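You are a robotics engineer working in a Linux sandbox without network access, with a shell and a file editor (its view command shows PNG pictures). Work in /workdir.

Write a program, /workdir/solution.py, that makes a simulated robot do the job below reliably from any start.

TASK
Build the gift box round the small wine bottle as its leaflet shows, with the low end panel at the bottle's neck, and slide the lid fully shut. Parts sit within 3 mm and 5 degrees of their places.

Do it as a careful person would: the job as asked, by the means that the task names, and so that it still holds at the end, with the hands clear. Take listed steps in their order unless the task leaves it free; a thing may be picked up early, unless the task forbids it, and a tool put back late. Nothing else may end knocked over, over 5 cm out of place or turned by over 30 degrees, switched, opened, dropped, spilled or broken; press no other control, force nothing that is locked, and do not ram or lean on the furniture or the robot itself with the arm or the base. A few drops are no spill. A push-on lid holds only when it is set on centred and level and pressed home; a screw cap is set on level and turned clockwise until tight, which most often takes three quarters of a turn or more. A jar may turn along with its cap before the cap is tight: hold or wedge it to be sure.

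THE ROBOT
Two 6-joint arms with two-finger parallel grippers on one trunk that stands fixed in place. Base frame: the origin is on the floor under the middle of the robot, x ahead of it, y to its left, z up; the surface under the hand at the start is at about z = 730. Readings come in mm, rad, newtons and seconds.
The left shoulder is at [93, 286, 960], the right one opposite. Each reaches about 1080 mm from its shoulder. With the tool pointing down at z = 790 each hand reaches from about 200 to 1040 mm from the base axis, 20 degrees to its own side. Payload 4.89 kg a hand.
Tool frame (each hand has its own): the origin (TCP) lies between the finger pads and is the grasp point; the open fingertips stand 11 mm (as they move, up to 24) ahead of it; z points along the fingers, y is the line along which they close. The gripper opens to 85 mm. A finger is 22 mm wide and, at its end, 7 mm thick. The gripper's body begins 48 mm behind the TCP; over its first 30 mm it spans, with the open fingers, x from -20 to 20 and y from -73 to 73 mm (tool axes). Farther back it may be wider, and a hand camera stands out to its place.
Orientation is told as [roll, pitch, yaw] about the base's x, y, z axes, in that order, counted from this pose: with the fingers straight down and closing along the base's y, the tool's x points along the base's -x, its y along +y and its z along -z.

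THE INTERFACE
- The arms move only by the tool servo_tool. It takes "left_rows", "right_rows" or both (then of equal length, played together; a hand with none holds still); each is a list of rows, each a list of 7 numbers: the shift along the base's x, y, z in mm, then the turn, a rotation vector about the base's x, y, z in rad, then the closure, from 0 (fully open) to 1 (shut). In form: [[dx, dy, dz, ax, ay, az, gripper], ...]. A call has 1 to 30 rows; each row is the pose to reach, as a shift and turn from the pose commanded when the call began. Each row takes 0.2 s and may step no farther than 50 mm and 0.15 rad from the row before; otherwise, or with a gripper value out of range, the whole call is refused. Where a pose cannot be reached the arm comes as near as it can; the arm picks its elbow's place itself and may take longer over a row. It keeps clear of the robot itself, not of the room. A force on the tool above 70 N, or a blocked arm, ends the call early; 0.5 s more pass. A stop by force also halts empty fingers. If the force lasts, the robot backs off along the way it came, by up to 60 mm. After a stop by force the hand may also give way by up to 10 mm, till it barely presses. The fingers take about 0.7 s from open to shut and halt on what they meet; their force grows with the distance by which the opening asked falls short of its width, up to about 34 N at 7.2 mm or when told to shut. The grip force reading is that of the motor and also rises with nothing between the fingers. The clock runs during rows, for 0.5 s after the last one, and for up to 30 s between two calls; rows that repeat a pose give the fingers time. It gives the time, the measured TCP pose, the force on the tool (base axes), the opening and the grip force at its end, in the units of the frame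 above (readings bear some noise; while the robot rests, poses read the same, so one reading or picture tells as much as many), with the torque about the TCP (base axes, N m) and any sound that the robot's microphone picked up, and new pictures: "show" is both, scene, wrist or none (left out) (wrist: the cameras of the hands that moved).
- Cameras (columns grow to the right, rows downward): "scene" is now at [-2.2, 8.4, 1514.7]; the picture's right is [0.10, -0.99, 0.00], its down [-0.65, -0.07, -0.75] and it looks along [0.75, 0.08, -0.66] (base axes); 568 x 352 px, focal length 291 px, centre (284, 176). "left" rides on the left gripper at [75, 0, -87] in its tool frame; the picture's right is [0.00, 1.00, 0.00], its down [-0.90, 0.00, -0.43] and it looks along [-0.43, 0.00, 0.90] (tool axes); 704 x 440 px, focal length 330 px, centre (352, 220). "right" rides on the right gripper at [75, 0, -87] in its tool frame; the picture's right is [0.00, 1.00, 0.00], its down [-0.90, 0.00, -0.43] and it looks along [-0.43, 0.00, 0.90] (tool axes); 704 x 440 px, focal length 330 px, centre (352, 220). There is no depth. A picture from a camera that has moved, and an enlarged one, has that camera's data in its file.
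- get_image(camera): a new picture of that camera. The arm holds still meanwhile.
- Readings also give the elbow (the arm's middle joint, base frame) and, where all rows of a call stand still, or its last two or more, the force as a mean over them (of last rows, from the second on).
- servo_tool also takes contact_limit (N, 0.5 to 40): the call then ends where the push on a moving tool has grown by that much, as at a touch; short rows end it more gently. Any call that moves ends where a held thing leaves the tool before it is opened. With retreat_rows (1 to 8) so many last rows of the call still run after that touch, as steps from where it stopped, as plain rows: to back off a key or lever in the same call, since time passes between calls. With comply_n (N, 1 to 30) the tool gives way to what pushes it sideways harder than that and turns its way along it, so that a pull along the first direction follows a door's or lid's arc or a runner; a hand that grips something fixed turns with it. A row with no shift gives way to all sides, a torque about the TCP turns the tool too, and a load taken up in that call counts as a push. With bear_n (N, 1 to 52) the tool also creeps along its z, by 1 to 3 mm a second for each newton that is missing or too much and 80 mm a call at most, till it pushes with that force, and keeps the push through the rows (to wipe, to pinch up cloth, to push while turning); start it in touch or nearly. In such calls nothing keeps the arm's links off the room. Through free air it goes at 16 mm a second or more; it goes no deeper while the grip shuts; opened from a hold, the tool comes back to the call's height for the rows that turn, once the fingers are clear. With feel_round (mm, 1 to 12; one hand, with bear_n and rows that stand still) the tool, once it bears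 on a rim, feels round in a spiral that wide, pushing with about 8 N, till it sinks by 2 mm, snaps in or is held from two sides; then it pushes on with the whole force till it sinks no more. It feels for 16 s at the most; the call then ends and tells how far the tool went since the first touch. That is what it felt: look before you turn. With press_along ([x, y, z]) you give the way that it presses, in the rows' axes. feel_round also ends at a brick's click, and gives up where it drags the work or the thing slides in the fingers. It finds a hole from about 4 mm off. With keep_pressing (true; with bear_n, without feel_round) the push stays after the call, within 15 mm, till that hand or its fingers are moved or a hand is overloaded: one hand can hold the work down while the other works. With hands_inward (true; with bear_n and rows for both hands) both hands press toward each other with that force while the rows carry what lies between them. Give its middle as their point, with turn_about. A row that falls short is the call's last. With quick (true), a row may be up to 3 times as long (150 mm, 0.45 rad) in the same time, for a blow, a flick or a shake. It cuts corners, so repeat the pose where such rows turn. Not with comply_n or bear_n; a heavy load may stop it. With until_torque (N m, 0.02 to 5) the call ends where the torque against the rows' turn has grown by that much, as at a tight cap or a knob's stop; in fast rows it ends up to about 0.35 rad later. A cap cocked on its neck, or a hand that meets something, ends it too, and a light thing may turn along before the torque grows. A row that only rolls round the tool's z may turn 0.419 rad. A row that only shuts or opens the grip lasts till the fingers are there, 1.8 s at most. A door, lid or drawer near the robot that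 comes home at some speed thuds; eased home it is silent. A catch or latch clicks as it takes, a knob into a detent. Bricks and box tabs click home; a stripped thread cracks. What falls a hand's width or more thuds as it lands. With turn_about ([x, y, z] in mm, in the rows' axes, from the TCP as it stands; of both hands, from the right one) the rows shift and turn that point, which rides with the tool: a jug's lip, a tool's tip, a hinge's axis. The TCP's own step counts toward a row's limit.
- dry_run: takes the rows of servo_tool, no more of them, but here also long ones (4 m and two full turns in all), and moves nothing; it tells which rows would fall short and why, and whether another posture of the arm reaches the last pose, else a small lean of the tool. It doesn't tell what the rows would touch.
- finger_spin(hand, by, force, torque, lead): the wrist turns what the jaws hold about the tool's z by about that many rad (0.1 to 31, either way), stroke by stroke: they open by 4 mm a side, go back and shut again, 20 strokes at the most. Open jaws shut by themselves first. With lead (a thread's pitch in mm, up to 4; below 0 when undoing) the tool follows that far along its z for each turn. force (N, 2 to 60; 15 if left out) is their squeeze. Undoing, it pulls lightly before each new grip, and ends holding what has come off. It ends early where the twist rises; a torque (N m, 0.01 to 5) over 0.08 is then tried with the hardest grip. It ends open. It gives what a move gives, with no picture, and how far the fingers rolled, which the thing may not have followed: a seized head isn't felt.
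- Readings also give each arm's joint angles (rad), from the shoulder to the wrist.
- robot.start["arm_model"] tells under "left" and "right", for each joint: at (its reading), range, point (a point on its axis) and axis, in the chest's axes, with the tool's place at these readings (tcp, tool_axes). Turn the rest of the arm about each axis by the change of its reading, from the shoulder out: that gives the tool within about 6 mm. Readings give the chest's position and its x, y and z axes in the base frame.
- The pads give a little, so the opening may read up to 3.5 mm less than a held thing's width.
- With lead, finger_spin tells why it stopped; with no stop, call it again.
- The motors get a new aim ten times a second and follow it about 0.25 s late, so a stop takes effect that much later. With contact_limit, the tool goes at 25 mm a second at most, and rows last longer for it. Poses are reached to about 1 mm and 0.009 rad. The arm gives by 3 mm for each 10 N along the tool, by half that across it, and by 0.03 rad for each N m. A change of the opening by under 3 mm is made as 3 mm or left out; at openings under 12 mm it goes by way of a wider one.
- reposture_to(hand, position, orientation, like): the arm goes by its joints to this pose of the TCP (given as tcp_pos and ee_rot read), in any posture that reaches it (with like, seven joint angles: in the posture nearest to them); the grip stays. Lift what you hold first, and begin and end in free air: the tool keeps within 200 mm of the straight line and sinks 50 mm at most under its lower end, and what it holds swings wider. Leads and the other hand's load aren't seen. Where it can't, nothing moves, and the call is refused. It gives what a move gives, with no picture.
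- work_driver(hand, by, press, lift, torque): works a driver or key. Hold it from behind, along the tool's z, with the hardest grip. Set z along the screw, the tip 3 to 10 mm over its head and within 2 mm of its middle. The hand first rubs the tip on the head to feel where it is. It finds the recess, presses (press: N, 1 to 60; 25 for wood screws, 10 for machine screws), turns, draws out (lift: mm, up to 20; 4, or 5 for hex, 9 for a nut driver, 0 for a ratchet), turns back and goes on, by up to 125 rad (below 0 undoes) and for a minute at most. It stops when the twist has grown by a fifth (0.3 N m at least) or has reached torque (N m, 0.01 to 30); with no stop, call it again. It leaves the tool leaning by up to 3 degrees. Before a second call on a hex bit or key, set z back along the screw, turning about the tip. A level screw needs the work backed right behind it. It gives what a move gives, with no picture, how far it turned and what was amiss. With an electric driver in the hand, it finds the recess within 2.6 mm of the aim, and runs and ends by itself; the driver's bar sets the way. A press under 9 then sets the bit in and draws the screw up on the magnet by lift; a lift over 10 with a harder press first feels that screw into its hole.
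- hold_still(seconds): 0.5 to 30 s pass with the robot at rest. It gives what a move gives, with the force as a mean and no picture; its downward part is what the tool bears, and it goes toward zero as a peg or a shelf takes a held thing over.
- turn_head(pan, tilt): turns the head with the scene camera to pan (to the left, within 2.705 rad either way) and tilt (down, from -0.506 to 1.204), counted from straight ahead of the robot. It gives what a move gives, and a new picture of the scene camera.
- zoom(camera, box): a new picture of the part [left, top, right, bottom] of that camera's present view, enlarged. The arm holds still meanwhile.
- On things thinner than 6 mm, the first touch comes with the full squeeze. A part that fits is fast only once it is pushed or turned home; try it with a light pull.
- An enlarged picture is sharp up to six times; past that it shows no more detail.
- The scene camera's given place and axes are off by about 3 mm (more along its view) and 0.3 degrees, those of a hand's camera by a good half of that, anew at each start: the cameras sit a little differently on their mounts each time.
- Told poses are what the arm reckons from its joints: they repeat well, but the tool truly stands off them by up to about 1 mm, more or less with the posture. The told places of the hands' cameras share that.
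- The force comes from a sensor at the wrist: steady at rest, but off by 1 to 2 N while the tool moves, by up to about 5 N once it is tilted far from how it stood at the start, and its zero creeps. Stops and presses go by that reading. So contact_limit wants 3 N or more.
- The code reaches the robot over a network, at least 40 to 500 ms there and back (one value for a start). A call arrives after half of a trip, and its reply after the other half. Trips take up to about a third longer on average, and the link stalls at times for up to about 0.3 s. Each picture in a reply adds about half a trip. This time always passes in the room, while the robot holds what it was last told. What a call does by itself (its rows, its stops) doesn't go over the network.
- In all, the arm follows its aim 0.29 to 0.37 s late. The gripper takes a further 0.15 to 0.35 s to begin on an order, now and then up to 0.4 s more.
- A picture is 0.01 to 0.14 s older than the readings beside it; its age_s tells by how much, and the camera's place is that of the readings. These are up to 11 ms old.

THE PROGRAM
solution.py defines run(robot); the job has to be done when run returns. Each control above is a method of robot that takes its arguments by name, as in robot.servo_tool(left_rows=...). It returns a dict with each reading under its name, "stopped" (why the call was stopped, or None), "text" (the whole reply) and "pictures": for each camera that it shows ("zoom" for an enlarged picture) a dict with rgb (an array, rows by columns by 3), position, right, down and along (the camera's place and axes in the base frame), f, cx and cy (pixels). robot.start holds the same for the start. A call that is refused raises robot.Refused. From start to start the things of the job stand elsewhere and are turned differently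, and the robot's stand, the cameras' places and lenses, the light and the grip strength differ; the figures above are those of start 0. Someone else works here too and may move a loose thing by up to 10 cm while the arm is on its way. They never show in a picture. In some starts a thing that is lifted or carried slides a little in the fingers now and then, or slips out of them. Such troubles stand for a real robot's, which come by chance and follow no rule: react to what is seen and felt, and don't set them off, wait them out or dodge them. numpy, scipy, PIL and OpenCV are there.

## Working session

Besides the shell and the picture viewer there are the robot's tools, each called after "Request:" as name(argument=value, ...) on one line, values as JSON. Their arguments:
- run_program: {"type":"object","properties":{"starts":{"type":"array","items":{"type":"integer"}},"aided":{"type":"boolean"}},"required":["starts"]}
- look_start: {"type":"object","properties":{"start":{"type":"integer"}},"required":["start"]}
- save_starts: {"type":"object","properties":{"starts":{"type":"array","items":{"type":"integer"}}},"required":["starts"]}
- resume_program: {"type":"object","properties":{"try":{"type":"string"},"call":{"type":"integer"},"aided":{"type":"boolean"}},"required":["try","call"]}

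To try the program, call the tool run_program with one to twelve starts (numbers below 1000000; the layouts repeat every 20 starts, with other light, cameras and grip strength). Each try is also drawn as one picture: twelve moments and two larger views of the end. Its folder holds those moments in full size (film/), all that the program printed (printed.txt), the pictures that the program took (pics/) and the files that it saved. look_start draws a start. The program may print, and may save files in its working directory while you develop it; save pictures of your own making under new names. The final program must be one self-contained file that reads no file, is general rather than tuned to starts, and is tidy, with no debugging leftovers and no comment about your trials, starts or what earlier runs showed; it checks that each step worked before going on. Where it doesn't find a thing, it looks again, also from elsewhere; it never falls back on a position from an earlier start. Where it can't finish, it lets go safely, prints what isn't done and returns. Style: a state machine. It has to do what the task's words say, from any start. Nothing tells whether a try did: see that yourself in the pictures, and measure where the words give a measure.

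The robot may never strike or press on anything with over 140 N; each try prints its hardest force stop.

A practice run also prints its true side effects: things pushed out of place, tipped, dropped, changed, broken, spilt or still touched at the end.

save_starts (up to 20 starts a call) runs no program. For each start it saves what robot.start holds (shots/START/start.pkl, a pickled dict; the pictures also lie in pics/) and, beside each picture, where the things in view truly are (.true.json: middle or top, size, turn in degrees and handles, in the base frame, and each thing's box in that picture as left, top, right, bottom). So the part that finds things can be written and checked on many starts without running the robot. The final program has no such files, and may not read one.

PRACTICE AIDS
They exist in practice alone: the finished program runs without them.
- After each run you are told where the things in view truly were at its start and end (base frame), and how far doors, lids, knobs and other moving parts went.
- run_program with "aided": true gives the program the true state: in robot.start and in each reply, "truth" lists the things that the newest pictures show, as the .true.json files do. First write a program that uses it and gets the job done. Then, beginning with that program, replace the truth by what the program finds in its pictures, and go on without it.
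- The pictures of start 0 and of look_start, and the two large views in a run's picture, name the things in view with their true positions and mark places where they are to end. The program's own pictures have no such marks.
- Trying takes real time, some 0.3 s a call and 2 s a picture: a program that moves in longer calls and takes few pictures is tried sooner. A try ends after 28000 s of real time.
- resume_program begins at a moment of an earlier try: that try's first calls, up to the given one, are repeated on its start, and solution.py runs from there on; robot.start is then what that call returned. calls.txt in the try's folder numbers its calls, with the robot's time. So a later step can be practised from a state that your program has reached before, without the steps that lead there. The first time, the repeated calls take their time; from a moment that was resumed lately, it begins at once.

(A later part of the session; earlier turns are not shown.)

View /tmp/a.png

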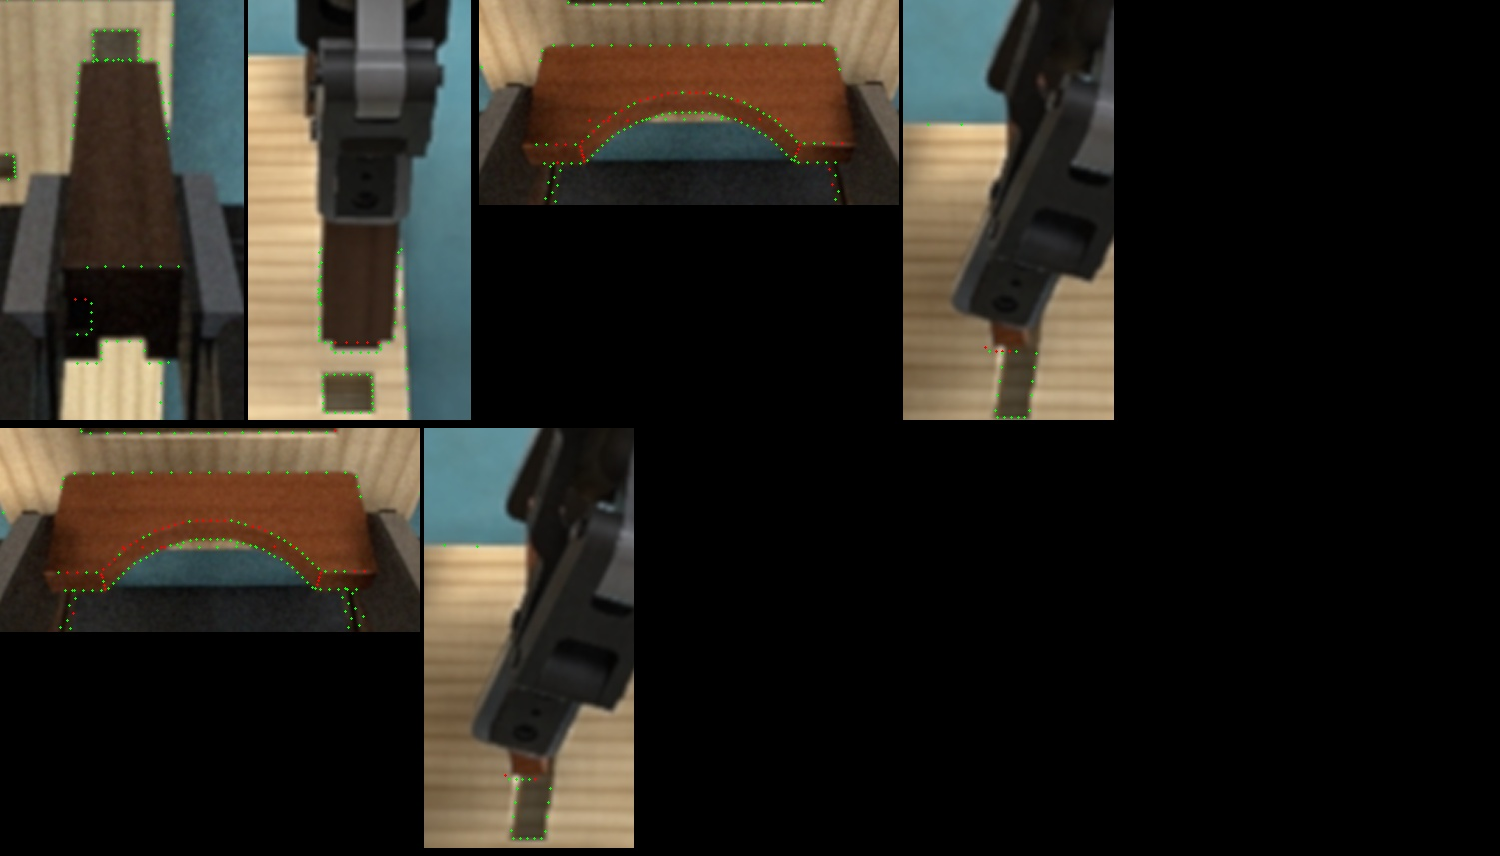

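```bash
cd /workdir/dev && wc -l src/*.py && cat src/a_geometry.py src/b_models.py
```

```text
  159 src/a_geometry.py
  226 src/b_models.py
  239 src/c_vision.py
  217 src/d_arm.py
  233 src/e_bench.py
  245 src/f_planner.py
  380 src/g_job.py
 1699 total
"""Builds the wine gift box round its bottle, in the order of the leaflet, and slides the lid shut.

Every thing has a model made of boxes and edges. The edges are fitted to the pictures to tell
where it is; the boxes tell what hides it and what a hand would run into. Lengths are in mm,
angles in degrees unless they are named as rad, poses are 4 x 4 matrices in the base frame.
"""
import contextlib
import functools
import itertools
from dataclasses import dataclass

import cv2
import numpy as np
from scipy.spatial.transform import Rotation

X, Y, Z = np.eye(3)


# ---------------------------------------------------------------------------- poses and boxes

def frame(at=(0, 0, 0), turn=(0, 0, 0)):
    """The pose at a point, turned by a rotation vector in degrees."""
    pose = np.eye(4)
    pose[:3, :3] = Rotation.from_rotvec(np.radians(turn)).as_matrix()
    pose[:3, 3] = at
    return pose


def level(x, y, z, yaw=0.0):
    return frame((x, y, z), yaw * Z)


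def from_axes(x, y, z, at):
    return np.vstack([np.column_stack([x, y, z, at]), [0, 0, 0, 1]])


def inverse(pose):
    return np.linalg.inv(pose)


def shifted(pose, by):
    return frame(by) @ pose


def backed(pose, by):
    """A tool pose drawn back along its fingers."""
    return pose @ frame(-by * Z)


def placed(pose, points):
    return np.asarray(points, float) @ pose[:3, :3].T + pose[:3, 3]


def unit(vectors):
    vectors = np.asarray(vectors, float)
    return vectors / np.maximum(np.linalg.norm(vectors, axis=-1, keepdims=True), 1e-9)


def cross(a, b):
    """The cross product of two single vectors, much faster than numpy's."""
    return np.array([a[1] * b[2] - a[2] * b[1], a[2] * b[0] - a[0] * b[2], a[0] * b[1] - a[1] * b[0]])


def turn_between(start, end):
    """The rotation vector, in degrees and base axes, that turns one pose into the other."""
    return np.degrees(Rotation.from_matrix(end[:3, :3] @ start[:3, :3].T).as_rotvec())


def apart(start, end):
    """Distance and angle between two poses."""
    return np.linalg.norm(end[:3, 3] - start[:3, 3]), np.linalg.norm(turn_between(start, end))


def is_near(first, second, distance, angle):
    return np.all(np.less(apart(first, second), (distance, angle)))


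def angle_between(a, b):
    return np.degrees(np.arccos(np.clip(unit(a) @ unit(b), -1, 1)))


def heading(direction):
    return np.degrees(np.arctan2(direction[1], direction[0]))


def blend(start, end, share, extra_turns=0):
    """A pose on the way between two others; the turn about the vertical may go the long way."""
    whole = Rotation.from_matrix(end[:3, :3] @ start[:3, :3].T)
    quat = whole.as_quat(canonical=True)
    twist = np.degrees(2 * np.arctan2(quat[2], quat[3]))
    swing = turn_between(start, frame(turn=-twist * Z) @ end)
    pose = frame(turn=share * (twist + 360 * extra_turns) * Z) @ frame(turn=share * swing) @ start
    pose[:3, 3] = start[:3, 3] + share * (end[:3, 3] - start[:3, 3])
    return pose


def boxes(*spans):
    """Boxes from (x0, x1, y0, y1, z0, z1). Each is five rows: its axes, middle and half size."""
    spans = np.reshape(spans, (-1, 3, 2)).astype(float)
    axes = np.tile(np.eye(3), (len(spans), 1, 1))
    half = np.abs(spans[..., 1] - spans[..., 0]) / 2
    return np.concatenate([axes, spans.mean(2)[:, None], half[:, None]], 1)


def beam(start, end, across, width, depth):
    """A box from one point to another, `width` wide along the direction `across`."""
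    start, end = np.asarray(start, float), np.asarray(end, float)
    along = unit(end - start)
    third = unit(cross(along, across))
    half = np.array([np.linalg.norm(end - start), width, depth]) / 2
    return np.array([[along, cross(third, along), third, (start + end) / 2, half]])


def placed_boxes(pose, group):
    moved = group.copy()
    moved[:, :4] = group[:, :4] @ pose[:3, :3].T
    moved[:, 3] += pose[:3, 3]
    return moved


def grown(group, by):
    bigger = group.copy()
    bigger[:, 4] += by
    return bigger


def corners(group):
    signs = np.array(list(itertools.product((-1, 1), repeat=3)))
    return group[:, None, 3] + (signs * group[:, None, 4]) @ group[:, :3]


def clearance(first, second):
    """The least gap between two groups of boxes, by separating axes; at most 60."""
    span = [np.einsum('nij,ni->nj', np.abs(g[:, :3]), g[:, 4]) for g in (first, second)]
    rough = np.abs(first[:, None, 3] - second[None, :, 3]) - span[0][:, None] - span[1][None]
    near = np.nonzero(rough.max(2) < 60)
    if not len(near[0]):
        return 60.0
    a, b = first[near[0]], second[near[1]]
    crossed = np.cross(a[:, :3, None], b[:, None, :3]).reshape(-1, 9, 3)
    axes = np.concatenate([a[:, :3], b[:, :3], unit(crossed)], 1)
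    gaps = np.abs(np.einsum('nkj,nj->nk', axes, b[:, 3] - a[:, 3]))
    for g in (a, b):
        gaps -= np.einsum('nki,ni->nk', np.abs(axes @ g[:, :3].transpose(0, 2, 1)), g[:, 4])
    gaps[:, 6:][np.linalg.norm(crossed, axis=2) < 1e-3] = -np.inf
    return min(60.0, gaps.max(1).min())


def hidden(eye, points, group):
    """Which points have one of the boxes between them and the eye."""
    origin = np.einsum('mij,mj->mi', group[:, :3], eye - group[:, 3])
    rays = np.einsum('mij,nj->nmi', group[:, :3], points - eye)
    rays[np.abs(rays) < 1e-9] = 1e-9
    half = group[:, 4] - 0.4
    low, high = (-half - origin) / rays, (half - origin) / rays
    enters, leaves = np.minimum(low, high).max(2), np.maximum(low, high).min(2)
    return ((enters < leaves) & (enters > 0) & (enters < 0.998)).any(1)


# ---------------------------------------------------------------------------- models of the things

def edge(start, end, normal_a, normal_b):
    """Marks along an edge. Each is four rows: point, direction, the normals of its two faces.

    Long edges are marked more thinly, so that they don't outvote the short ones.
    """
    length = np.linalg.norm(end - start)
    count = int(1.8 * np.sqrt(length))
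    points = start + np.outer((np.arange(count) + 0.5) / count, end - start)
    return np.array([[point, (end - start) / length, normal_a, normal_b] for point in points])


def prism(outline, low, high, axes=(X, Y, Z)):
    """Marks on the outer edges of a counter-clockwise outline drawn out along the third axis."""
    ring = np.array(outline, float) @ np.array(axes[:2])
    up = axes[2]
    sides = unit(np.roll(ring, -1, 0) - ring)
    normal = np.cross(axes[0], axes[1])
    outward = np.cross(sides, normal)
    marks = []
    for k, (point, following) in enumerate(zip(ring, np.roll(ring, -1, 0))):
        marks.append(edge(point + low * up, following + low * up, outward[k], -up))
        marks.append(edge(point + high * up, following + high * up, outward[k], up))
        if np.cross(sides[k - 1], sides[k]) @ normal > 0.6:
            marks.append(edge(point + low * up, point + high * up, outward[k - 1], outward[k]))
    return np.concatenate(marks)


def block(x0, x1, y0, y1, z0, z1):
    return prism([(x0, y0), (x1, y0), (x1, y1), (x0, y1)], z0, z1)


def rim(x, y, half_x, half_y):
    """Marks round a rectangle that is seen from above at z = 0."""
    marks = block(x - half_x, x + half_x, y - half_y, y + half_y, -10, 0)
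    marks = marks[marks[:, 0, 2] == 0]
    marks[:, 2:] = Z
    return marks


class Shape:
    """A solid: `solids` are its boxes and `marks` lie on its edges."""

    def __init__(self, spans, marks=None):
        self.solids = boxes(*spans)
        self.marks = np.concatenate(marks or [block(*span) for span in spans])
        self.corners = corners(self.solids).reshape(-1, 3)
        self.middle = (self.corners.min(0) + self.corners.max(0)) / 2

    def marks_for(self, eye):
        """The marks that are turned to an eye, given in the shape's own frame."""
        sight = unit(eye - self.marks[:, 0])
        facing = np.einsum('nkj,nj->nk', self.marks[:, 2:], sight)
        outline = (facing.max(1) > 0.02) & (facing.min(1) <= 0.02)
        return self.marks[outline | (facing.min(1) > 0.15)]


class BottleShape(Shape):
    """A solid of revolution about z, whose outline depends on where it is seen from."""
    PROFILE = np.array([(0, 26), (107, 26), (142, 13), (157, 13), (158, 13.3), (196, 13.3)])

    def __init__(self):
        spans = [(-a, a, -b, b, 0, 110) for a, b in ((26, 8), (8, 26), (22, 16), (16, 22))]
        spans += [(-17, 17, -17, 17, 110, 130), (-13, 13, -7, 7, 130, 196), (-7, 7, -13, 13, 130, 196)]
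        rings = []
        for radius, z, end in ((26, 0, -Z), (13.3, 158, None), (13.3, 196, Z)):
            for angle in np.arange(0, 2 * np.pi, 2.5 / radius):
                out = np.cos(angle) * X + np.sin(angle) * Y
                rings.append([[radius * out + z * Z, np.cross(Z, out), out, out if end is None else end]])
        super().__init__(spans, rings)

    def marks_for(self, eye):
        z = np.arange(2.0, 195, 4.0)
        radius = np.interp(z, *self.PROFILE.T)
        slope = (np.interp(z + 2, *self.PROFILE.T) - np.interp(z - 2, *self.PROFILE.T)) / 4
        cosine = (radius + slope * (eye[2] - z)) / np.hypot(eye[0], eye[1])
        z, radius, slope, cosine = (v[np.abs(cosine) < 0.95] for v in (z, radius, slope, cosine))
        marks = [super().marks_for(eye)]
        for side in (-1, 1):
            angle = np.arctan2(eye[1], eye[0]) + side * np.arccos(cosine)
            out = np.outer(np.cos(angle), X) + np.outer(np.sin(angle), Y)
            points = radius[:, None] * out + np.outer(z, Z)
            marks.append(np.stack([points, unit(slope[:, None] * out + Z), out, out], 1))
        return np.concatenate(marks)


def cradle_shape(half, height, radius):
    """A plate whose notch is an arc round the bottle's axis, which lies 40 above its foot."""
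    limit = np.arccos((40 - height) / radius)
    arc = [(radius * np.sin(a), 40 - radius * np.cos(a)) for a in np.linspace(limit, -limit, 8)]
    outline = [(-half, 0), (half, 0), (half, height), *arc, (-half, height)]
    spans = [(-half, half, -4, 4, 0, 40 - radius)]
    spans += [(s * arc[0][0], s * half, -4, 4, 0, height) for s in (-1, 1)]
    spans += [(s * arc[2][0], s * half, -4, 4, 0, arc[2][1]) for s in (-1, 1)]
    return Shape(spans, [prism(outline, -4, 4, (X, Z, Y))])


def post_shape():
    """Grooves run down the +x and +y faces; z = 0 is the shoulder above the tenon."""
    outline = [(-9, -9), (9, -9), (9, -3.3), (4.7, -3.3), (4.7, 3.3), (9, 3.3), (9, 9),
               (3.3, 9), (3.3, 4.7), (-3.3, 4.7), (-3.3, 9), (-9, 9)]
    tenon = (-6, 6, -6, 6, -7.5, 0)
    spans = [(-9, 4.7, -9, 4.7, 0, 76), (0, 9, -9, -3.3, 0, 76), (-9, -3.3, 0, 9, 0, 76),
             (3.3, 9, 3.3, 9, 0, 76), tenon]
    below = block(-6, 6, -6, 6, -7, 0)
    return Shape(spans, [prism(outline, 0, 76), below[below[:, 0, 2] < 0]])


def lid_shape():
    """The tapered nose is at -x and the handle at +x; z = 0 is the underside."""
    outline = [(-111, -40.5), (-107, -42.5), (111, -42.5), (111, 42.5), (-107, 42.5), (-111, 40.5)]
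    plate = prism(outline, 0, 6)
    nose = plate[:, 0, 0] < -110
    plate[nose, 0, 2] = 1.2 + 0.6 * plate[nose, 0, 2]
    spans = [(-111, 111, -42.5, 42.5, 0, 6), (94.5, 110.5, -26, 26, 6, 22)]
    return Shape(spans, [plate, block(95, 110, -25.5, 25.5, 6, 21.5)])


@dataclass(frozen=True, eq=False)
class Kind:
    """A sort of part.

    spots: points inside it that show its material. ups: its axes that can point up when it
    lies loose. sites: where fingers can take it, best first, each the axis along which they
    close and the box between them. twins: turns about z that leave it as it was. entries: how
    far before its seat it meets the box, each time anew. way_out: the floor's direction from
    which it comes. play: how far it may lie off its seat, along the floor's y and z.
    """
    name: str
    shape: Shape
    material: str
    spots: tuple
    ups: tuple
    sites: tuple
    twins: tuple = (0,)
    entries: tuple = (8.0,)
    way_out: tuple = (0, 0, 1)
    play: tuple = (0.4, 3.0)


def panel_kind(name, shape, half, height, face, twins):
    sites = [(1, (x - 11, x + 11, *face, height - 18, height)) for x in (0, -half / 2, half / 2)]
    sites += [(2, (x - 11, x + 11, -3, 3, 0, height)) for x in (0, -half / 2, half / 2)]
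    spots = [(x * half, 0, z * height) for x in (0, -0.8, 0.8) for z in (0.45, 0.15, 0.7)]
    return Kind(name, shape, 'pine', tuple(spots), (Z, Y, -Y, -Z), tuple(sites), twins, (76.0,))


# Plates have x along their length, y across their faces and z = 0 at their lower edge.
POST = Kind('corner post', post_shape(), 'walnut', tuple((0, 0, z) for z in (38, 8, 23, 53, 68)),
            (X, -X, Y, -Y, Z, -Z),
            tuple((axis, (-9, 9, -9, 9, z, z + 30)) for z in (46, 23) for axis in (0, 1)))
FOOT_CRADLE = Kind('foot cradle', cradle_shape(35, 27, 26.4), 'cherry',
                   ((0, 0, 7), (-15, 0, 8), (15, 0, 8), (-29, 0, 7), (29, 0, 7), (-29, 0, 20), (29, 0, 20)),
                   (Z, Y, -Z),
                   ((0, (-35, 35, -4, 4, 11, 27)), (0, (-35, 35, -4, 4, 0, 16)),
                    (1, (9, 31, -4, 4, 10, 21)), (1, (-31, -9, -4, 4, 10, 21))),
                   (0, 180))
NECK_CRADLE = Kind('neck cradle', cradle_shape(22, 37, 13.4), 'cherry',
                   ((0, 0, 15), (-16, 0, 7), (16, 0, 7), (-17, 0, 28), (17, 0, 28)), (Z, Y, -Z, X),
                   ((1, (-11, 11, -4, 4, 11, 29)), (0, (-22, 22, -4, 4, 15, 37))), (0, 180))
BOTTLE = Kind('bottle', BottleShape(), 'capsule', ((0, 0, 178), (0, 0, 166), (0, 0, 190)), (Z, Y),
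              ((0, (-26, 26, -9, 9, 67, 89)), (0, (-26, 26, -9, 9, 82, 104))), tuple(range(0, 360, 10)), (10.0,),
              play=(3.0, 3.0))
SIDE_PANEL = panel_kind('side panel', Shape([(-103, 103, -3, 3, 0, 76), (-98.6, 98.6, 3, 13, 71, 76),
                                             (-98.6, 98.6, 3, 13, 58.7, 64.7)]), 103, 76, (-3, 13), (0,))
TALL_PANEL = panel_kind('tall end panel', Shape([(-47, 47, -3, 3, 0, 76)]), 47, 76, (-4, 4), (0, 180))
LOW_PANEL = panel_kind('low end panel', Shape([(-47, 47, -3, 3, 0, 64)]), 47, 64, (-3, 3), (0, 180))
LID = Kind('lid', lid_shape(), 'pine', tuple((x, y, 3) for x in (0, -90, 70) for y in (0, -30, 30)), (Z,),
           ((0, (94.5, 110.5, -11, 11, 7, 22)),), (0,), (222.0, 204.0, 6.0), (0, -1, 0), (3.0, 0.2))

# The box floor has z = 0 at its top and the bottle's foot towards +y.
FLOOR = Shape([(-67, 67, -123, 123, -14, 0)],
              [rim(0, 0, 67, 123), rim(0, 60, 35.2, 4.2), rim(0, -72, 22.2, 4.2)]
              + [rim(x, y, 6.2, 6.2) for x in (-52, 52) for y in (-108, 108)])

# The leaflet's steps, each with its part's seat in the floor's frame.
STEPS = [(POST, level(52, 108, 0, 180)), (POST, level(52, -108, 0, 90)),
         (POST, level(-52, 108, 0, -90)), (POST, level(-52, -108, 0, 0)),
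         (FOOT_CRADLE, level(0, 60, -7.7)), (NECK_CRADLE, level(0, -72, -7.7)),
         (BOTTLE, frame((0, 98, 32), 90 * X)),
         (SIDE_PANEL, level(52, 0, 0, 90)), (SIDE_PANEL, level(-52, 0, 0, -90)),
         (TALL_PANEL, level(0, 108, 0)), (LOW_PANEL, level(0, -108, 0)),
         (LID, level(0, -6, 64.8, -90))]

# The kit's frame is that of the floor as it is laid out on the board.
TABLE_HEIGHT, TABLE_TOP, BOARD_TOP = 730.0, -26.0, -14.0
BOARD = Shape([(-170, 140, -440, 440, TABLE_TOP, BOARD_TOP)])
RACK_SPANS = [(-148, -112, -395, -185, BOARD_TOP, 0), (-135, -84, 177, 423, BOARD_TOP, -1),
              (-84, 75, 177, 423, BOARD_TOP, 11)]
RACKS = Shape(RACK_SPANS + [(-56, 16, -385, -190, BOARD_TOP, 2)], [block(*span) for span in RACK_SPANS])
TABLE_AND_LEAFLETS = np.concatenate([boxes((-900, 900, -1200, 1200, -90, TABLE_TOP)),
                                     beam((161, 0, -28), (307, 0, 237), Y, 880, 8)])
RACKED = [(POST, level(-130, y, 0, yaw)) for y, yaw in ((-215, 0), (-265, -90), (-315, -90), (-365, 180))]
RACKED += [(NECK_CRADLE, level(-115, 236, -9, -90)), (SIDE_PANEL, level(50, 300, -9, -90)),
           (SIDE_PANEL, level(-5, 300, -9, -90)), (TALL_PANEL, level(-60, 236, -9, -90)),
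           (LOW_PANEL, level(-60, 364, -9, -90)), (LID, level(-20, -286, 2, -90))]


class Body:
    """A shape at the pose where it is believed to be, with its material if that is the same all over."""

    def __init__(self, shape, pose, material=None):
        self.shape, self.pose, self.material = shape, pose, material

    @property
    def solids(self):
        return placed_boxes(self.pose, self.shape.solids)

    @property
    def middle(self):
        return placed(self.pose, self.shape.middle)

    @property
    def corners(self):
        return placed(self.pose, self.shape.corners)


class Part(Body):
    """A part of the kit; `step` is the number of the step that built it in, if one has."""

    def __init__(self, kind, pose):
        super().__init__(kind.shape, pose, {BOTTLE: None, SIDE_PANEL: 'wood'}.get(kind, kind.material))
        self.kind, self.step = kind, None
```

```bash
cd /workdir/dev && cat src/c_vision.py src/d_arm.py
```

```text
# ---------------------------------------------------------------------------- fitting models to pictures

EDGE_CONTRAST = 0.025
GAMMA = 2.2

# For each material: the logarithms of red and of blue over green, how far they may stray,
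# and the least and greatest logarithm of green.
MATERIALS = {'teal': (-0.36, 0.03, 0.2, 3.0, 6.0), 'pine': (0.18, -0.29, 0.19, 3.3, 6.0),
             'walnut': (0.3, -0.25, 0.25, 0.0, 4.55), 'cherry': (0.5, -0.39, 0.26, 2.0, 4.9),
             'wood': (0.24, -0.27, 0.27, 0.0, 6.0), 'capsule': (1.3, 0.2, 0.8, 0.0, 5.0)}
FLOOR_TINT = np.array([1.14, 1.0, 0.765])


def likeness(colours, material):
    """For each colour, from 0 to 1, how well it suits a material."""
    red, blue, stray, darkest, brightest = MATERIALS[material]
    logs = np.log(colours + 5)
    green = logs[..., 1]
    off = np.hypot(logs[..., 0] - green - red, logs[..., 2] - green - blue)
    shade = np.minimum(green - darkest, brightest - green)
    return np.clip(np.minimum(3 * (1.15 - off / stray), 1 + 4 * shade), 0, 1)


class View:
    """A picture with its camera's pose, and the boxes of the robot that stood in it."""

    def __init__(self, picture, pose, gains, robot_solids):
        self.pose = pose
        light = (picture['rgb'] * gains).astype(np.float32) ** GAMMA
        self.image = cv2.GaussianBlur(light, (0, 0), 0.8) ** (1 / GAMMA)
        self.size = np.array(self.image.shape[1::-1])
        self.focal = picture['f']
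        self.centre = np.array([picture['cx'], picture['cy']]) - 0.5
        self.robot_solids = robot_solids

    @property
    def eye(self):
        return self.pose[:3, 3]

    def project(self, points):
        local = (points - self.eye) @ self.pose[:3, :3]
        return self.centre + self.focal * local[..., :2] / np.maximum(local[..., 2:], 1e-3)

    def on_plane(self, pixels, z):
        """Where the rays through these pixels meet the level plane at z."""
        flat = (np.asarray(pixels, float) - self.centre) / self.focal
        rays = flat @ self.pose[:3, :2].T + self.pose[:3, 2]
        return self.eye + rays * ((z - self.eye[2]) / np.minimum(rays[..., 2:], -1e-3))

    def shows(self, points, solids):
        """Which points lie in the picture and are hidden neither by the boxes nor by the robot."""
        pixels = self.project(points)
        seen = ((pixels > 4) & (pixels < self.size - 5)).all(-1)
        seen[seen] = ~hidden(self.eye, points[seen], np.concatenate([solids, self.robot_solids]))
        return seen

    def sample(self, pixels):
        pixels = pixels.astype(np.float32)
        return cv2.remap(self.image, pixels[..., 0], pixels[..., 1], cv2.INTER_LINEAR,
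                         borderMode=cv2.BORDER_REPLICATE)

    def read(self, values, points):
        """Looks up a map of the picture's size where the points appear; 0 outside it."""
        pixels = np.rint(self.project(points)).astype(int)
        inside = ((pixels >= 0) & (pixels < self.size)).all(-1)
        pixels[~inside] = 0
        return values[pixels[..., 1], pixels[..., 0]] * inside

    def edge_maps(self, blur):
        """For eight directions across an edge, how clear such an edge is near each pixel."""
        brightness = np.linalg.norm(self.image, axis=2) + 60
        down, right = np.gradient(self.image, axis=(0, 1))
        changes = [np.linalg.norm(right * np.cos(a) + down * np.sin(a), axis=2) / brightness
                   for a in np.arange(8) * np.pi / 8]
        maps = [np.clip((changes[k] - changes[k - 4] - EDGE_CONTRAST / 2) / 0.05, 0, 1) for k in range(8)]
        disc = cv2.getStructuringElement(cv2.MORPH_ELLIPSE, (2 * int(blur / 2) + 1,) * 2)
        return [cv2.GaussianBlur(cv2.dilate(merit.astype(np.float32), disc), (0, 0), blur) for merit in maps]


class Trace:
    """The edges of one body as they should appear in one view, and what the picture has there."""

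    def __init__(self, view, body, solids):
        self.view, self.body = view, body
        marks = body.shape.marks_for(placed(inverse(body.pose), view.eye))
        points = placed(body.pose, marks[:, 0])
        ahead = view.project(points + 0.5 * marks[:, 1] @ body.pose[:3, :3].T)
        pixels = view.project(points)
        keep = view.shows(points, solids)
        depth = np.linalg.norm(points - view.eye, axis=1)
        keep &= np.linalg.norm(ahead - pixels, axis=1) > 0.1 * view.focal / depth
        self.points, self.pixels = marks[keep, 0], pixels[keep]
        self.along = unit(ahead - pixels)[keep]
        self.across = self.along[:, ::-1] * (-1, 1)
        inside = view.project(points - 0.5 * marks[:, 2:].sum(1) @ body.pose[:3, :3].T) - pixels
        self.across[np.einsum('nj,nj->n', inside[keep], self.across) < 0] *= -1
        self.found = self.strength = None

    def __len__(self):
        return len(self.points)

    def contrast(self, reach):
        """Across each mark, from -reach to reach pixels: the change of light, the relative change
        of colour, and how well the colour a little farther in suits the body."""
        steps = np.arange(-reach - 1, reach + 4)
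        line = self.pixels[:, None] + steps[:, None] * self.across[:, None]
        colours = sum(self.view.sample(line + k * self.along[:, None]) for k in (-1.5, 0, 1.5)) / 3
        before, after = colours[:, :-4], colours[:, 2:-2]
        change = np.linalg.norm(after ** GAMMA - before ** GAMMA, axis=2)
        relative = np.linalg.norm(after - before, axis=2) / 2 / (np.linalg.norm(colours[:, 1:-3], axis=2) + 60)
        suits = likeness(colours, self.body.material) if self.body.material else np.ones(line.shape[:2])
        return change, relative, np.maximum(suits[:, 3:-1], suits[:, 4:]).clip(0.25)

    def match(self, reach):
        """Finds for each mark the most telling edge within reach."""
        change, relative, suits = self.contrast(reach + 1)
        before, here, after, relative = change[:, :-2], change[:, 1:-1], change[:, 2:], relative[:, 1:-1]
        steps = np.arange(-reach, reach + 1)
        peaks = ((here >= before) & (here > after) & (relative > EDGE_CONTRAST)) * suits[:, 1:-1]
        merit = peaks * np.minimum(relative, 0.15) * np.exp(-(steps / (reach + 0.5)) ** 2)
        best = (np.arange(len(self)), merit.argmax(1))
        bend = np.minimum(before[best] - 2 * here[best] + after[best], -1e-9)
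        offset = steps[best[1]] + np.clip((before[best] - after[best]) / (2 * bend), -1, 1)
        self.found = self.pixels + offset[:, None] * self.across
        self.strength = peaks[best] * np.minimum(relative[best] / 0.08, 1)

    def misses(self):
        pixels = self.view.project(placed(self.body.pose, self.points))
        return np.einsum('nj,nj->n', self.found - pixels, self.across)

    def slopes(self, freedom):
        """Pixels across each edge for each of the six motions of a freedom."""
        points = placed(self.body.pose, self.points)
        axes = self.view.pose[:3, :3]
        local = (points - self.view.eye) @ axes
        depth_part = -np.einsum('nj,nj->n', self.across, local[:, :2] / local[:, 2:])
        pull = self.view.focal / local[:, 2:] * np.column_stack([self.across, depth_part]) @ axes.T
        result = np.zeros((len(self), 6))
        for mover, sign in ((self.body, 1), (self.view, -1)):
            if mover in freedom.pivots:
                pivot = freedom.pivots[mover] @ freedom.motion
                result[:, :3] += sign * pull @ pivot[:3, :3]
                result[:, 3:] += sign * np.radians(np.cross(points - pivot[:3, 3], pull) @ pivot[:3, :3])
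        return result


class Freedom:
    """Lets bodies or cameras shift and turn together, each way by about its spread.

    The six motions are counted in the pivot's axes; without a pivot, in each mover's own.
    """

    def __init__(self, movers, spread, pivot=None):
        self.pivots = {mover: mover.pose if pivot is None else pivot for mover in movers}
        self.starts = {mover: mover.pose for mover in movers}
        self.spread = np.maximum(spread, 1e-3)
        self.value, self.expected = np.zeros(6), np.zeros(6)

    @property
    def motion(self):
        return frame(self.value[:3], self.value[3:])

    def add(self, change):
        self.value = self.value + change
        for mover, pivot in self.pivots.items():
            mover.pose = pivot @ self.motion @ inverse(pivot) @ self.starts[mover]


def traces_of(views, bodies, scenery):
    solids = np.concatenate([body.solids for body in dict.fromkeys([*bodies, *scenery])])
    traces = [Trace(view, body, solids) for view in views for body in bodies]
    return [trace for trace in traces if len(trace)]


def grid(*ranges):
    """All combinations of the six motions; each is 0 or (from, to, step)."""
    axes = [np.arange(r[0], r[1] + r[2] / 2, r[2]) if r else [0.0] for r in ranges]
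    return np.array(list(itertools.product(*axes)))


def scores(traces, freedom, changes, slack):
    """How well the edges would lie on contrast after each change, give or take `slack` mm."""
    total = np.zeros(len(changes))
    for trace in traces:
        moves = changes @ trace.slopes(freedom).T
        reach = int(min(np.abs(moves).max(), 90)) + 2
        _, relative, suits = trace.contrast(reach)
        merit = suits * np.clip((relative - EDGE_CONTRAST / 2) / 0.06, 0, 1)
        blur = max(0.7, slack * trace.view.focal / np.linalg.norm(trace.body.middle - trace.view.eye))
        merit = cv2.GaussianBlur(merit, (int(6 * blur) | 1, 1), blur)
        index = np.clip(np.rint(moves).astype(int) + reach, 0, 2 * reach)
        total += merit[np.arange(len(trace)), index].sum(1)
    return total


def search(views, bodies, scenery, freedom, changes, slack=0.7):
    """Moves a freedom to the best of many trial changes, as a start for `fit`.

    Where the pictures leave a doubt, things are taken to have stayed in place.
    """
    total = scores(traces_of(views, bodies, scenery), freedom, changes, slack)
    total += 3 * np.exp(-np.sum((freedom.value + changes) ** 2, 1) / 8)
    freedom.add(changes[total.argmax()])


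def fit(views, bodies, scenery, freedoms, reaches=(6, 4, 2, 2)):
    """Moves the freedoms till the bodies' edges lie on those of the pictures.

    Blur makes a body look a little fatter or thinner all round; that much is left out.
    """
    weight = np.concatenate([1 / freedom.spread ** 2 for freedom in freedoms])
    for reach in reaches:
        traces = traces_of(views, bodies, scenery)
        for trace in traces:
            trace.match(reach)
        for _ in range(3):
            normal = np.diag(weight)
            pull = -weight * np.concatenate([freedom.value for freedom in freedoms])
            for trace in traces:
                misses = trace.misses()
                trust = trace.strength / (1 + (misses / (0.3 * reach)) ** 2)
                slopes = np.hstack([trace.slopes(freedom) for freedom in freedoms])
                weighted = slopes.T * trust - np.outer(trust @ slopes, trust) / (trust.sum() + 8)
                normal = normal + weighted @ slopes
                pull = pull + weighted @ misses
            for freedom, change in zip(freedoms, np.linalg.solve(normal, pull).reshape(-1, 6)):
                freedom.add(change)


def support(views, bodies, scenery, within=1.3):
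    """The share of the bodies' visible edges that the pictures confirm."""
    traces = traces_of(views, bodies, scenery)
    confirmed = 0
    for trace in traces:
        trace.match(2)
        confirmed += np.sum((trace.strength > 0) & (np.abs(trace.misses()) < within))
    return confirmed / max(20, sum(map(len, traces)))


# ---------------------------------------------------------------------------- the arms and cameras

FULL_OPENING = 85.0
GIVE_PER_N, TURN_PER_NM = np.array([0.15, 0.15, 0.3]), 0.03
TOOL_DOWN = np.diag([-1.0, 1.0, -1.0, 1.0])
HAND_CAMERA = frame((75, 0, -87), -25.5 * Y) @ frame(turn=90 * Z)


class Setback(Exception):
    """A step went wrong; the message tells how."""


def fingertip(opening):
    """How far ahead of the TCP the fingertips stand; they swing on links of 57 mm."""
    return 24 - 57.15 + np.sqrt(57.15 ** 2 - (opening / 2 - 6.2) ** 2)


@functools.lru_cache(None)
def finger_solids(opening):
    tip, inner = fingertip(opening), opening / 2
    spans = []
    for s in (-1, 1):
        spans += [(-11, 11, s * inner, s * (inner + 7), tip - 38, tip),
                  (-7.5, 7.5, s * (inner + 7), s * (inner + 14), tip - 42, tip - 7)]
    return boxes(*spans)


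@functools.lru_cache(None)
def palm_solids(opening):
    """Finger links, gripper body, camera and the box opposite the camera, in the tool frame."""
    tip, inner = fingertip(opening), opening / 2
    group = [boxes((-20, 20, -73, 73, -80, -48), (-38, 38, -38, 38, -200, -76),
                   (62, 100, -16, 16, -122, -81), (-57, -30, -25, 25, -130, -78))]
    for s in (-1, 1):
        group.append(beam((0, s * (inner + 14), tip - 38), (0, s * 66, -56), X, 28, 16))
        group.append(beam((0, s * (inner + 8), tip - 42), (0, s * 14, -72), X, 39, 12))
    return np.concatenate(group)


@dataclass
class Posture:
    """How much reach an arm has left, how far its wrist is spun, and the beams along its links."""
    spare_reach: float
    spin: float
    beams: list

    def links(self):
        return np.concatenate([beam(start, end, across, size, size) for start, end, across, size in self.beams])


class Arm:
    """One arm: its kinematics, its latest readings, what it holds and the rows that move it."""

    def __init__(self, robot, name):
        self.robot, self.name = robot, name
        self.side = 1 if name == 'left' else -1
        model = robot.start['arm_model'][name]
        points, axes = np.array(model['point']), np.array(model['axis'])
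        self.base = points[0] + robot.start['chest position']
        self.upper = np.linalg.norm(cross(points[3] - points[1], axes[1]))
        self.fore = np.linalg.norm(cross(points[4] - points[3], axes[1]))
        self.offset = (points[5] - points[0]) @ axes[1]
        self.wrist = abs((points[6] - points[5]) @ axes[5])
        self.hand = abs((np.array(model['tcp']) - points[5]) @ axes[6])
        self.spin_limit = np.degrees(model['range'][6][1]) - 5
        self.load = self.hold = None
        self.bias = np.zeros(3)
        self.read(robot.start)
        self.asked = FULL_OPENING if self.opening > 80 else 0.0

    def read(self, reply):
        turn = Rotation.from_euler('xyz', reply[self.name + '_ee_rot']).as_rotvec(degrees=True)
        self.reading = frame(reply[self.name + '_tcp_pos'], turn) @ TOOL_DOWN
        self.opening = float(np.clip(reply[self.name + '_opening'], 0, FULL_OPENING))
        self.wrench = np.array([reply[self.name + '_ft_force'], reply[self.name + '_wrist_torque']])
        self.believe(shifted(self.reading, self.bias))

    def believe(self, pose):
        self.pose = pose
        if self.load:
            self.load.pose = pose @ self.hold

    def carry(self, part):
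        """From now on the part rides with the tool as it stands; None for an empty hand."""
        self.load = part
        self.hold = inverse(self.pose) @ part.pose if part else None

    def eased(self, goal, free):
        """The goal to ask for, so that the push which has come on since the wrench `free` dies away."""
        force, torque = self.wrench - free
        pose = frame(turn=np.degrees(TURN_PER_NM * torque)) @ goal
        pose[:3, 3] = goal[:3, 3] + goal[:3, :3] @ (GIVE_PER_N * (force @ goal[:3, :3]))
        return pose

    def posture(self, pose):
        """The elbow-up posture for a tool pose; None if it is out of reach or near a lock."""
        tool = pose[:3, 2]
        centre = pose[:3, 3] - self.hand * tool
        out = (centre - self.base)[:2]
        if np.linalg.norm(out) < 300:
            return None
        bearing = np.arctan2(out[1], out[0]) - np.arcsin(self.offset / np.linalg.norm(out))
        ahead = np.cos(bearing) * X + np.sin(bearing) * Y
        aside = cross(Z, ahead)
        link = cross(tool, aside)
        if np.linalg.norm(link) < 0.35:
            return None
        link = unit(link)
        knuckle = centre - self.wrist * link
        root = knuckle - self.offset * aside
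        reach = np.linalg.norm(root - self.base)
        spare = self.upper + self.fore - reach
        spin = np.degrees(np.arctan2(cross(link, pose[:3, 0]) @ tool, -link @ pose[:3, 0]))
        if spare < 6 or abs(spin) > self.spin_limit:
            return None
        line = (root - self.base) / reach
        foot = (reach ** 2 + self.upper ** 2 - self.fore ** 2) / (2 * reach)
        elbow = self.base + foot * line + np.sqrt(self.upper ** 2 - foot ** 2) * cross(line, aside)
        inward = np.sign(self.offset) * aside
        return Posture(spare, spin, [
            (centre - 60 * tool, centre + 60 * tool, link, 84), (knuckle - 60 * link, centre, aside, 84),
            (root - 60 * inward, knuckle, link, 84), (elbow, root, aside, 90),
            (self.base + 138 * inward, elbow + 138 * inward, aside, 130)])

    @property
    def solids(self):
        """The boxes of the arm and hand as they stand."""
        hand = np.concatenate([finger_solids(round(self.opening)), palm_solids(round(self.opening))])
        posture = self.posture(self.pose)
        return np.concatenate([placed_boxes(self.pose, hand)] + ([posture.links] if posture else []))

    def follow(self, poses, **options):
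        """Runs through poses, one for each row; tells why it stopped, if it did.

        The readings are noisier than the motion, so a goal that they confirm is taken as reached.
        """
        closure = 1 - self.asked / FULL_OPENING
        for first in range(0, len(poses), 29):
            chunk = poses[first:first + 29]
            rows = [[*(pose[:3, 3] - self.pose[:3, 3]), *np.radians(turn_between(self.pose, pose)), closure]
                    for pose in chunk + chunk[-1:]]
            reply = self.robot.servo_tool(**{self.name + '_rows': np.array(rows).tolist()}, show='none', **options)
            self.read(reply)
            distance, angle = apart(self.pose, chunk[-1])
            if reply['stopped'] or distance > 12:
                return reply['stopped'] or 'the arm fell short'
            if distance < 2.5 and angle < 1:
                self.believe(chunk[-1])
        return None

    def line(self, goal, step=30.0, **options):
        return self.follow(between(self.pose, goal, step), **options)

    def set_opening(self, opening):
        self.asked = float(np.clip(opening, 0, FULL_OPENING))
        self.follow([self.pose] * 2)


def between(start, end, step=30.0, extra_turns=0):
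    """Poses on a straight line, at most `step` mm and 7 degrees apart; the last is the end."""
    turned = sum(apart(blend(start, end, k / 4, extra_turns), blend(start, end, (k + 1) / 4, extra_turns))[1]
                 for k in range(4))
    count = int(max(apart(start, end)[0] / step, turned / min(7.0, step)) - 0.01) + 1
    return [blend(start, end, k / count, extra_turns) for k in range(1, count + 1)]


class Cameras:
    """Takes pictures and corrects their told poses by what calibration has found."""

    def __init__(self, robot, arms):
        self.robot, self.arms = robot, arms
        names = ['scene'] + [arm.name for arm in arms]
        self.mounts = {name: np.eye(4) for name in names}
        self.shifts = {name: np.zeros(3) for name in names}
        self.gains = {name: np.ones(3) for name in names}
        self.overview = self.view('scene', robot.start['pictures']['scene'])

    def told(self, name, picture):
        pose = from_axes(*(picture[key] for key in ('right', 'down', 'along', 'position')))
        pose[:3, :3] = Rotation.from_matrix(pose[:3, :3]).as_matrix()
        return shifted(pose, self.shifts[name])

    def view(self, name, picture):
        robot_solids = grown(np.concatenate([arm.solids for arm in self.arms]), 2.0)
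        return View(picture, self.told(name, picture) @ self.mounts[name], self.gains[name], robot_solids)

    def balance(self, name, views, floor):
        """Takes the colour cast out of a camera's pictures, by the pine of the floor in the first."""
        points = placed(floor.pose, list(itertools.product(range(-40, 41, 10), range(-50, 41, 10), (0,))))
        colour = np.median(views[0].sample(views[0].project(points)[None])[0], 0)
        gains = np.clip(FLOOR_TINT * colour[1] / colour, 0.85, 1.18)
        self.gains[name] = self.gains[name] * gains
        for view in views:
            view.image *= gains

    def hand(self, arm):
        """A picture from a hand. Its pose is the steadiest measure of the tool's."""
        picture = self.robot.get_image(camera=arm.name)['pictures'][arm.name]
        arm.believe(self.told(arm.name, picture) @ inverse(HAND_CAMERA))
        arm.bias = arm.pose[:3, 3] - arm.reading[:3, 3]
        return self.view(arm.name, picture)

    def turn_head(self, pan, tilt):
        self.overview = self.view('scene', self.robot.turn_head(pan=pan, tilt=tilt)['pictures']['scene'])

    def scene(self, points):
        """The part of the head's view that shows these points, enlarged."""
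        size = self.overview.size
        pixels = self.overview.project(points)
        low, high = pixels.min(0) - 4, pixels.max(0) + 4
        extent = size * np.clip(np.max((high - low) / size), 1 / 6, 1)
        corner = np.clip((low + high - extent) / 2, 0, size - extent)
        box = [int(value) for value in (*corner, *(corner + extent))]
        return self.view('scene', self.robot.zoom(camera='scene', box=box)['pictures']['zoom'])
```

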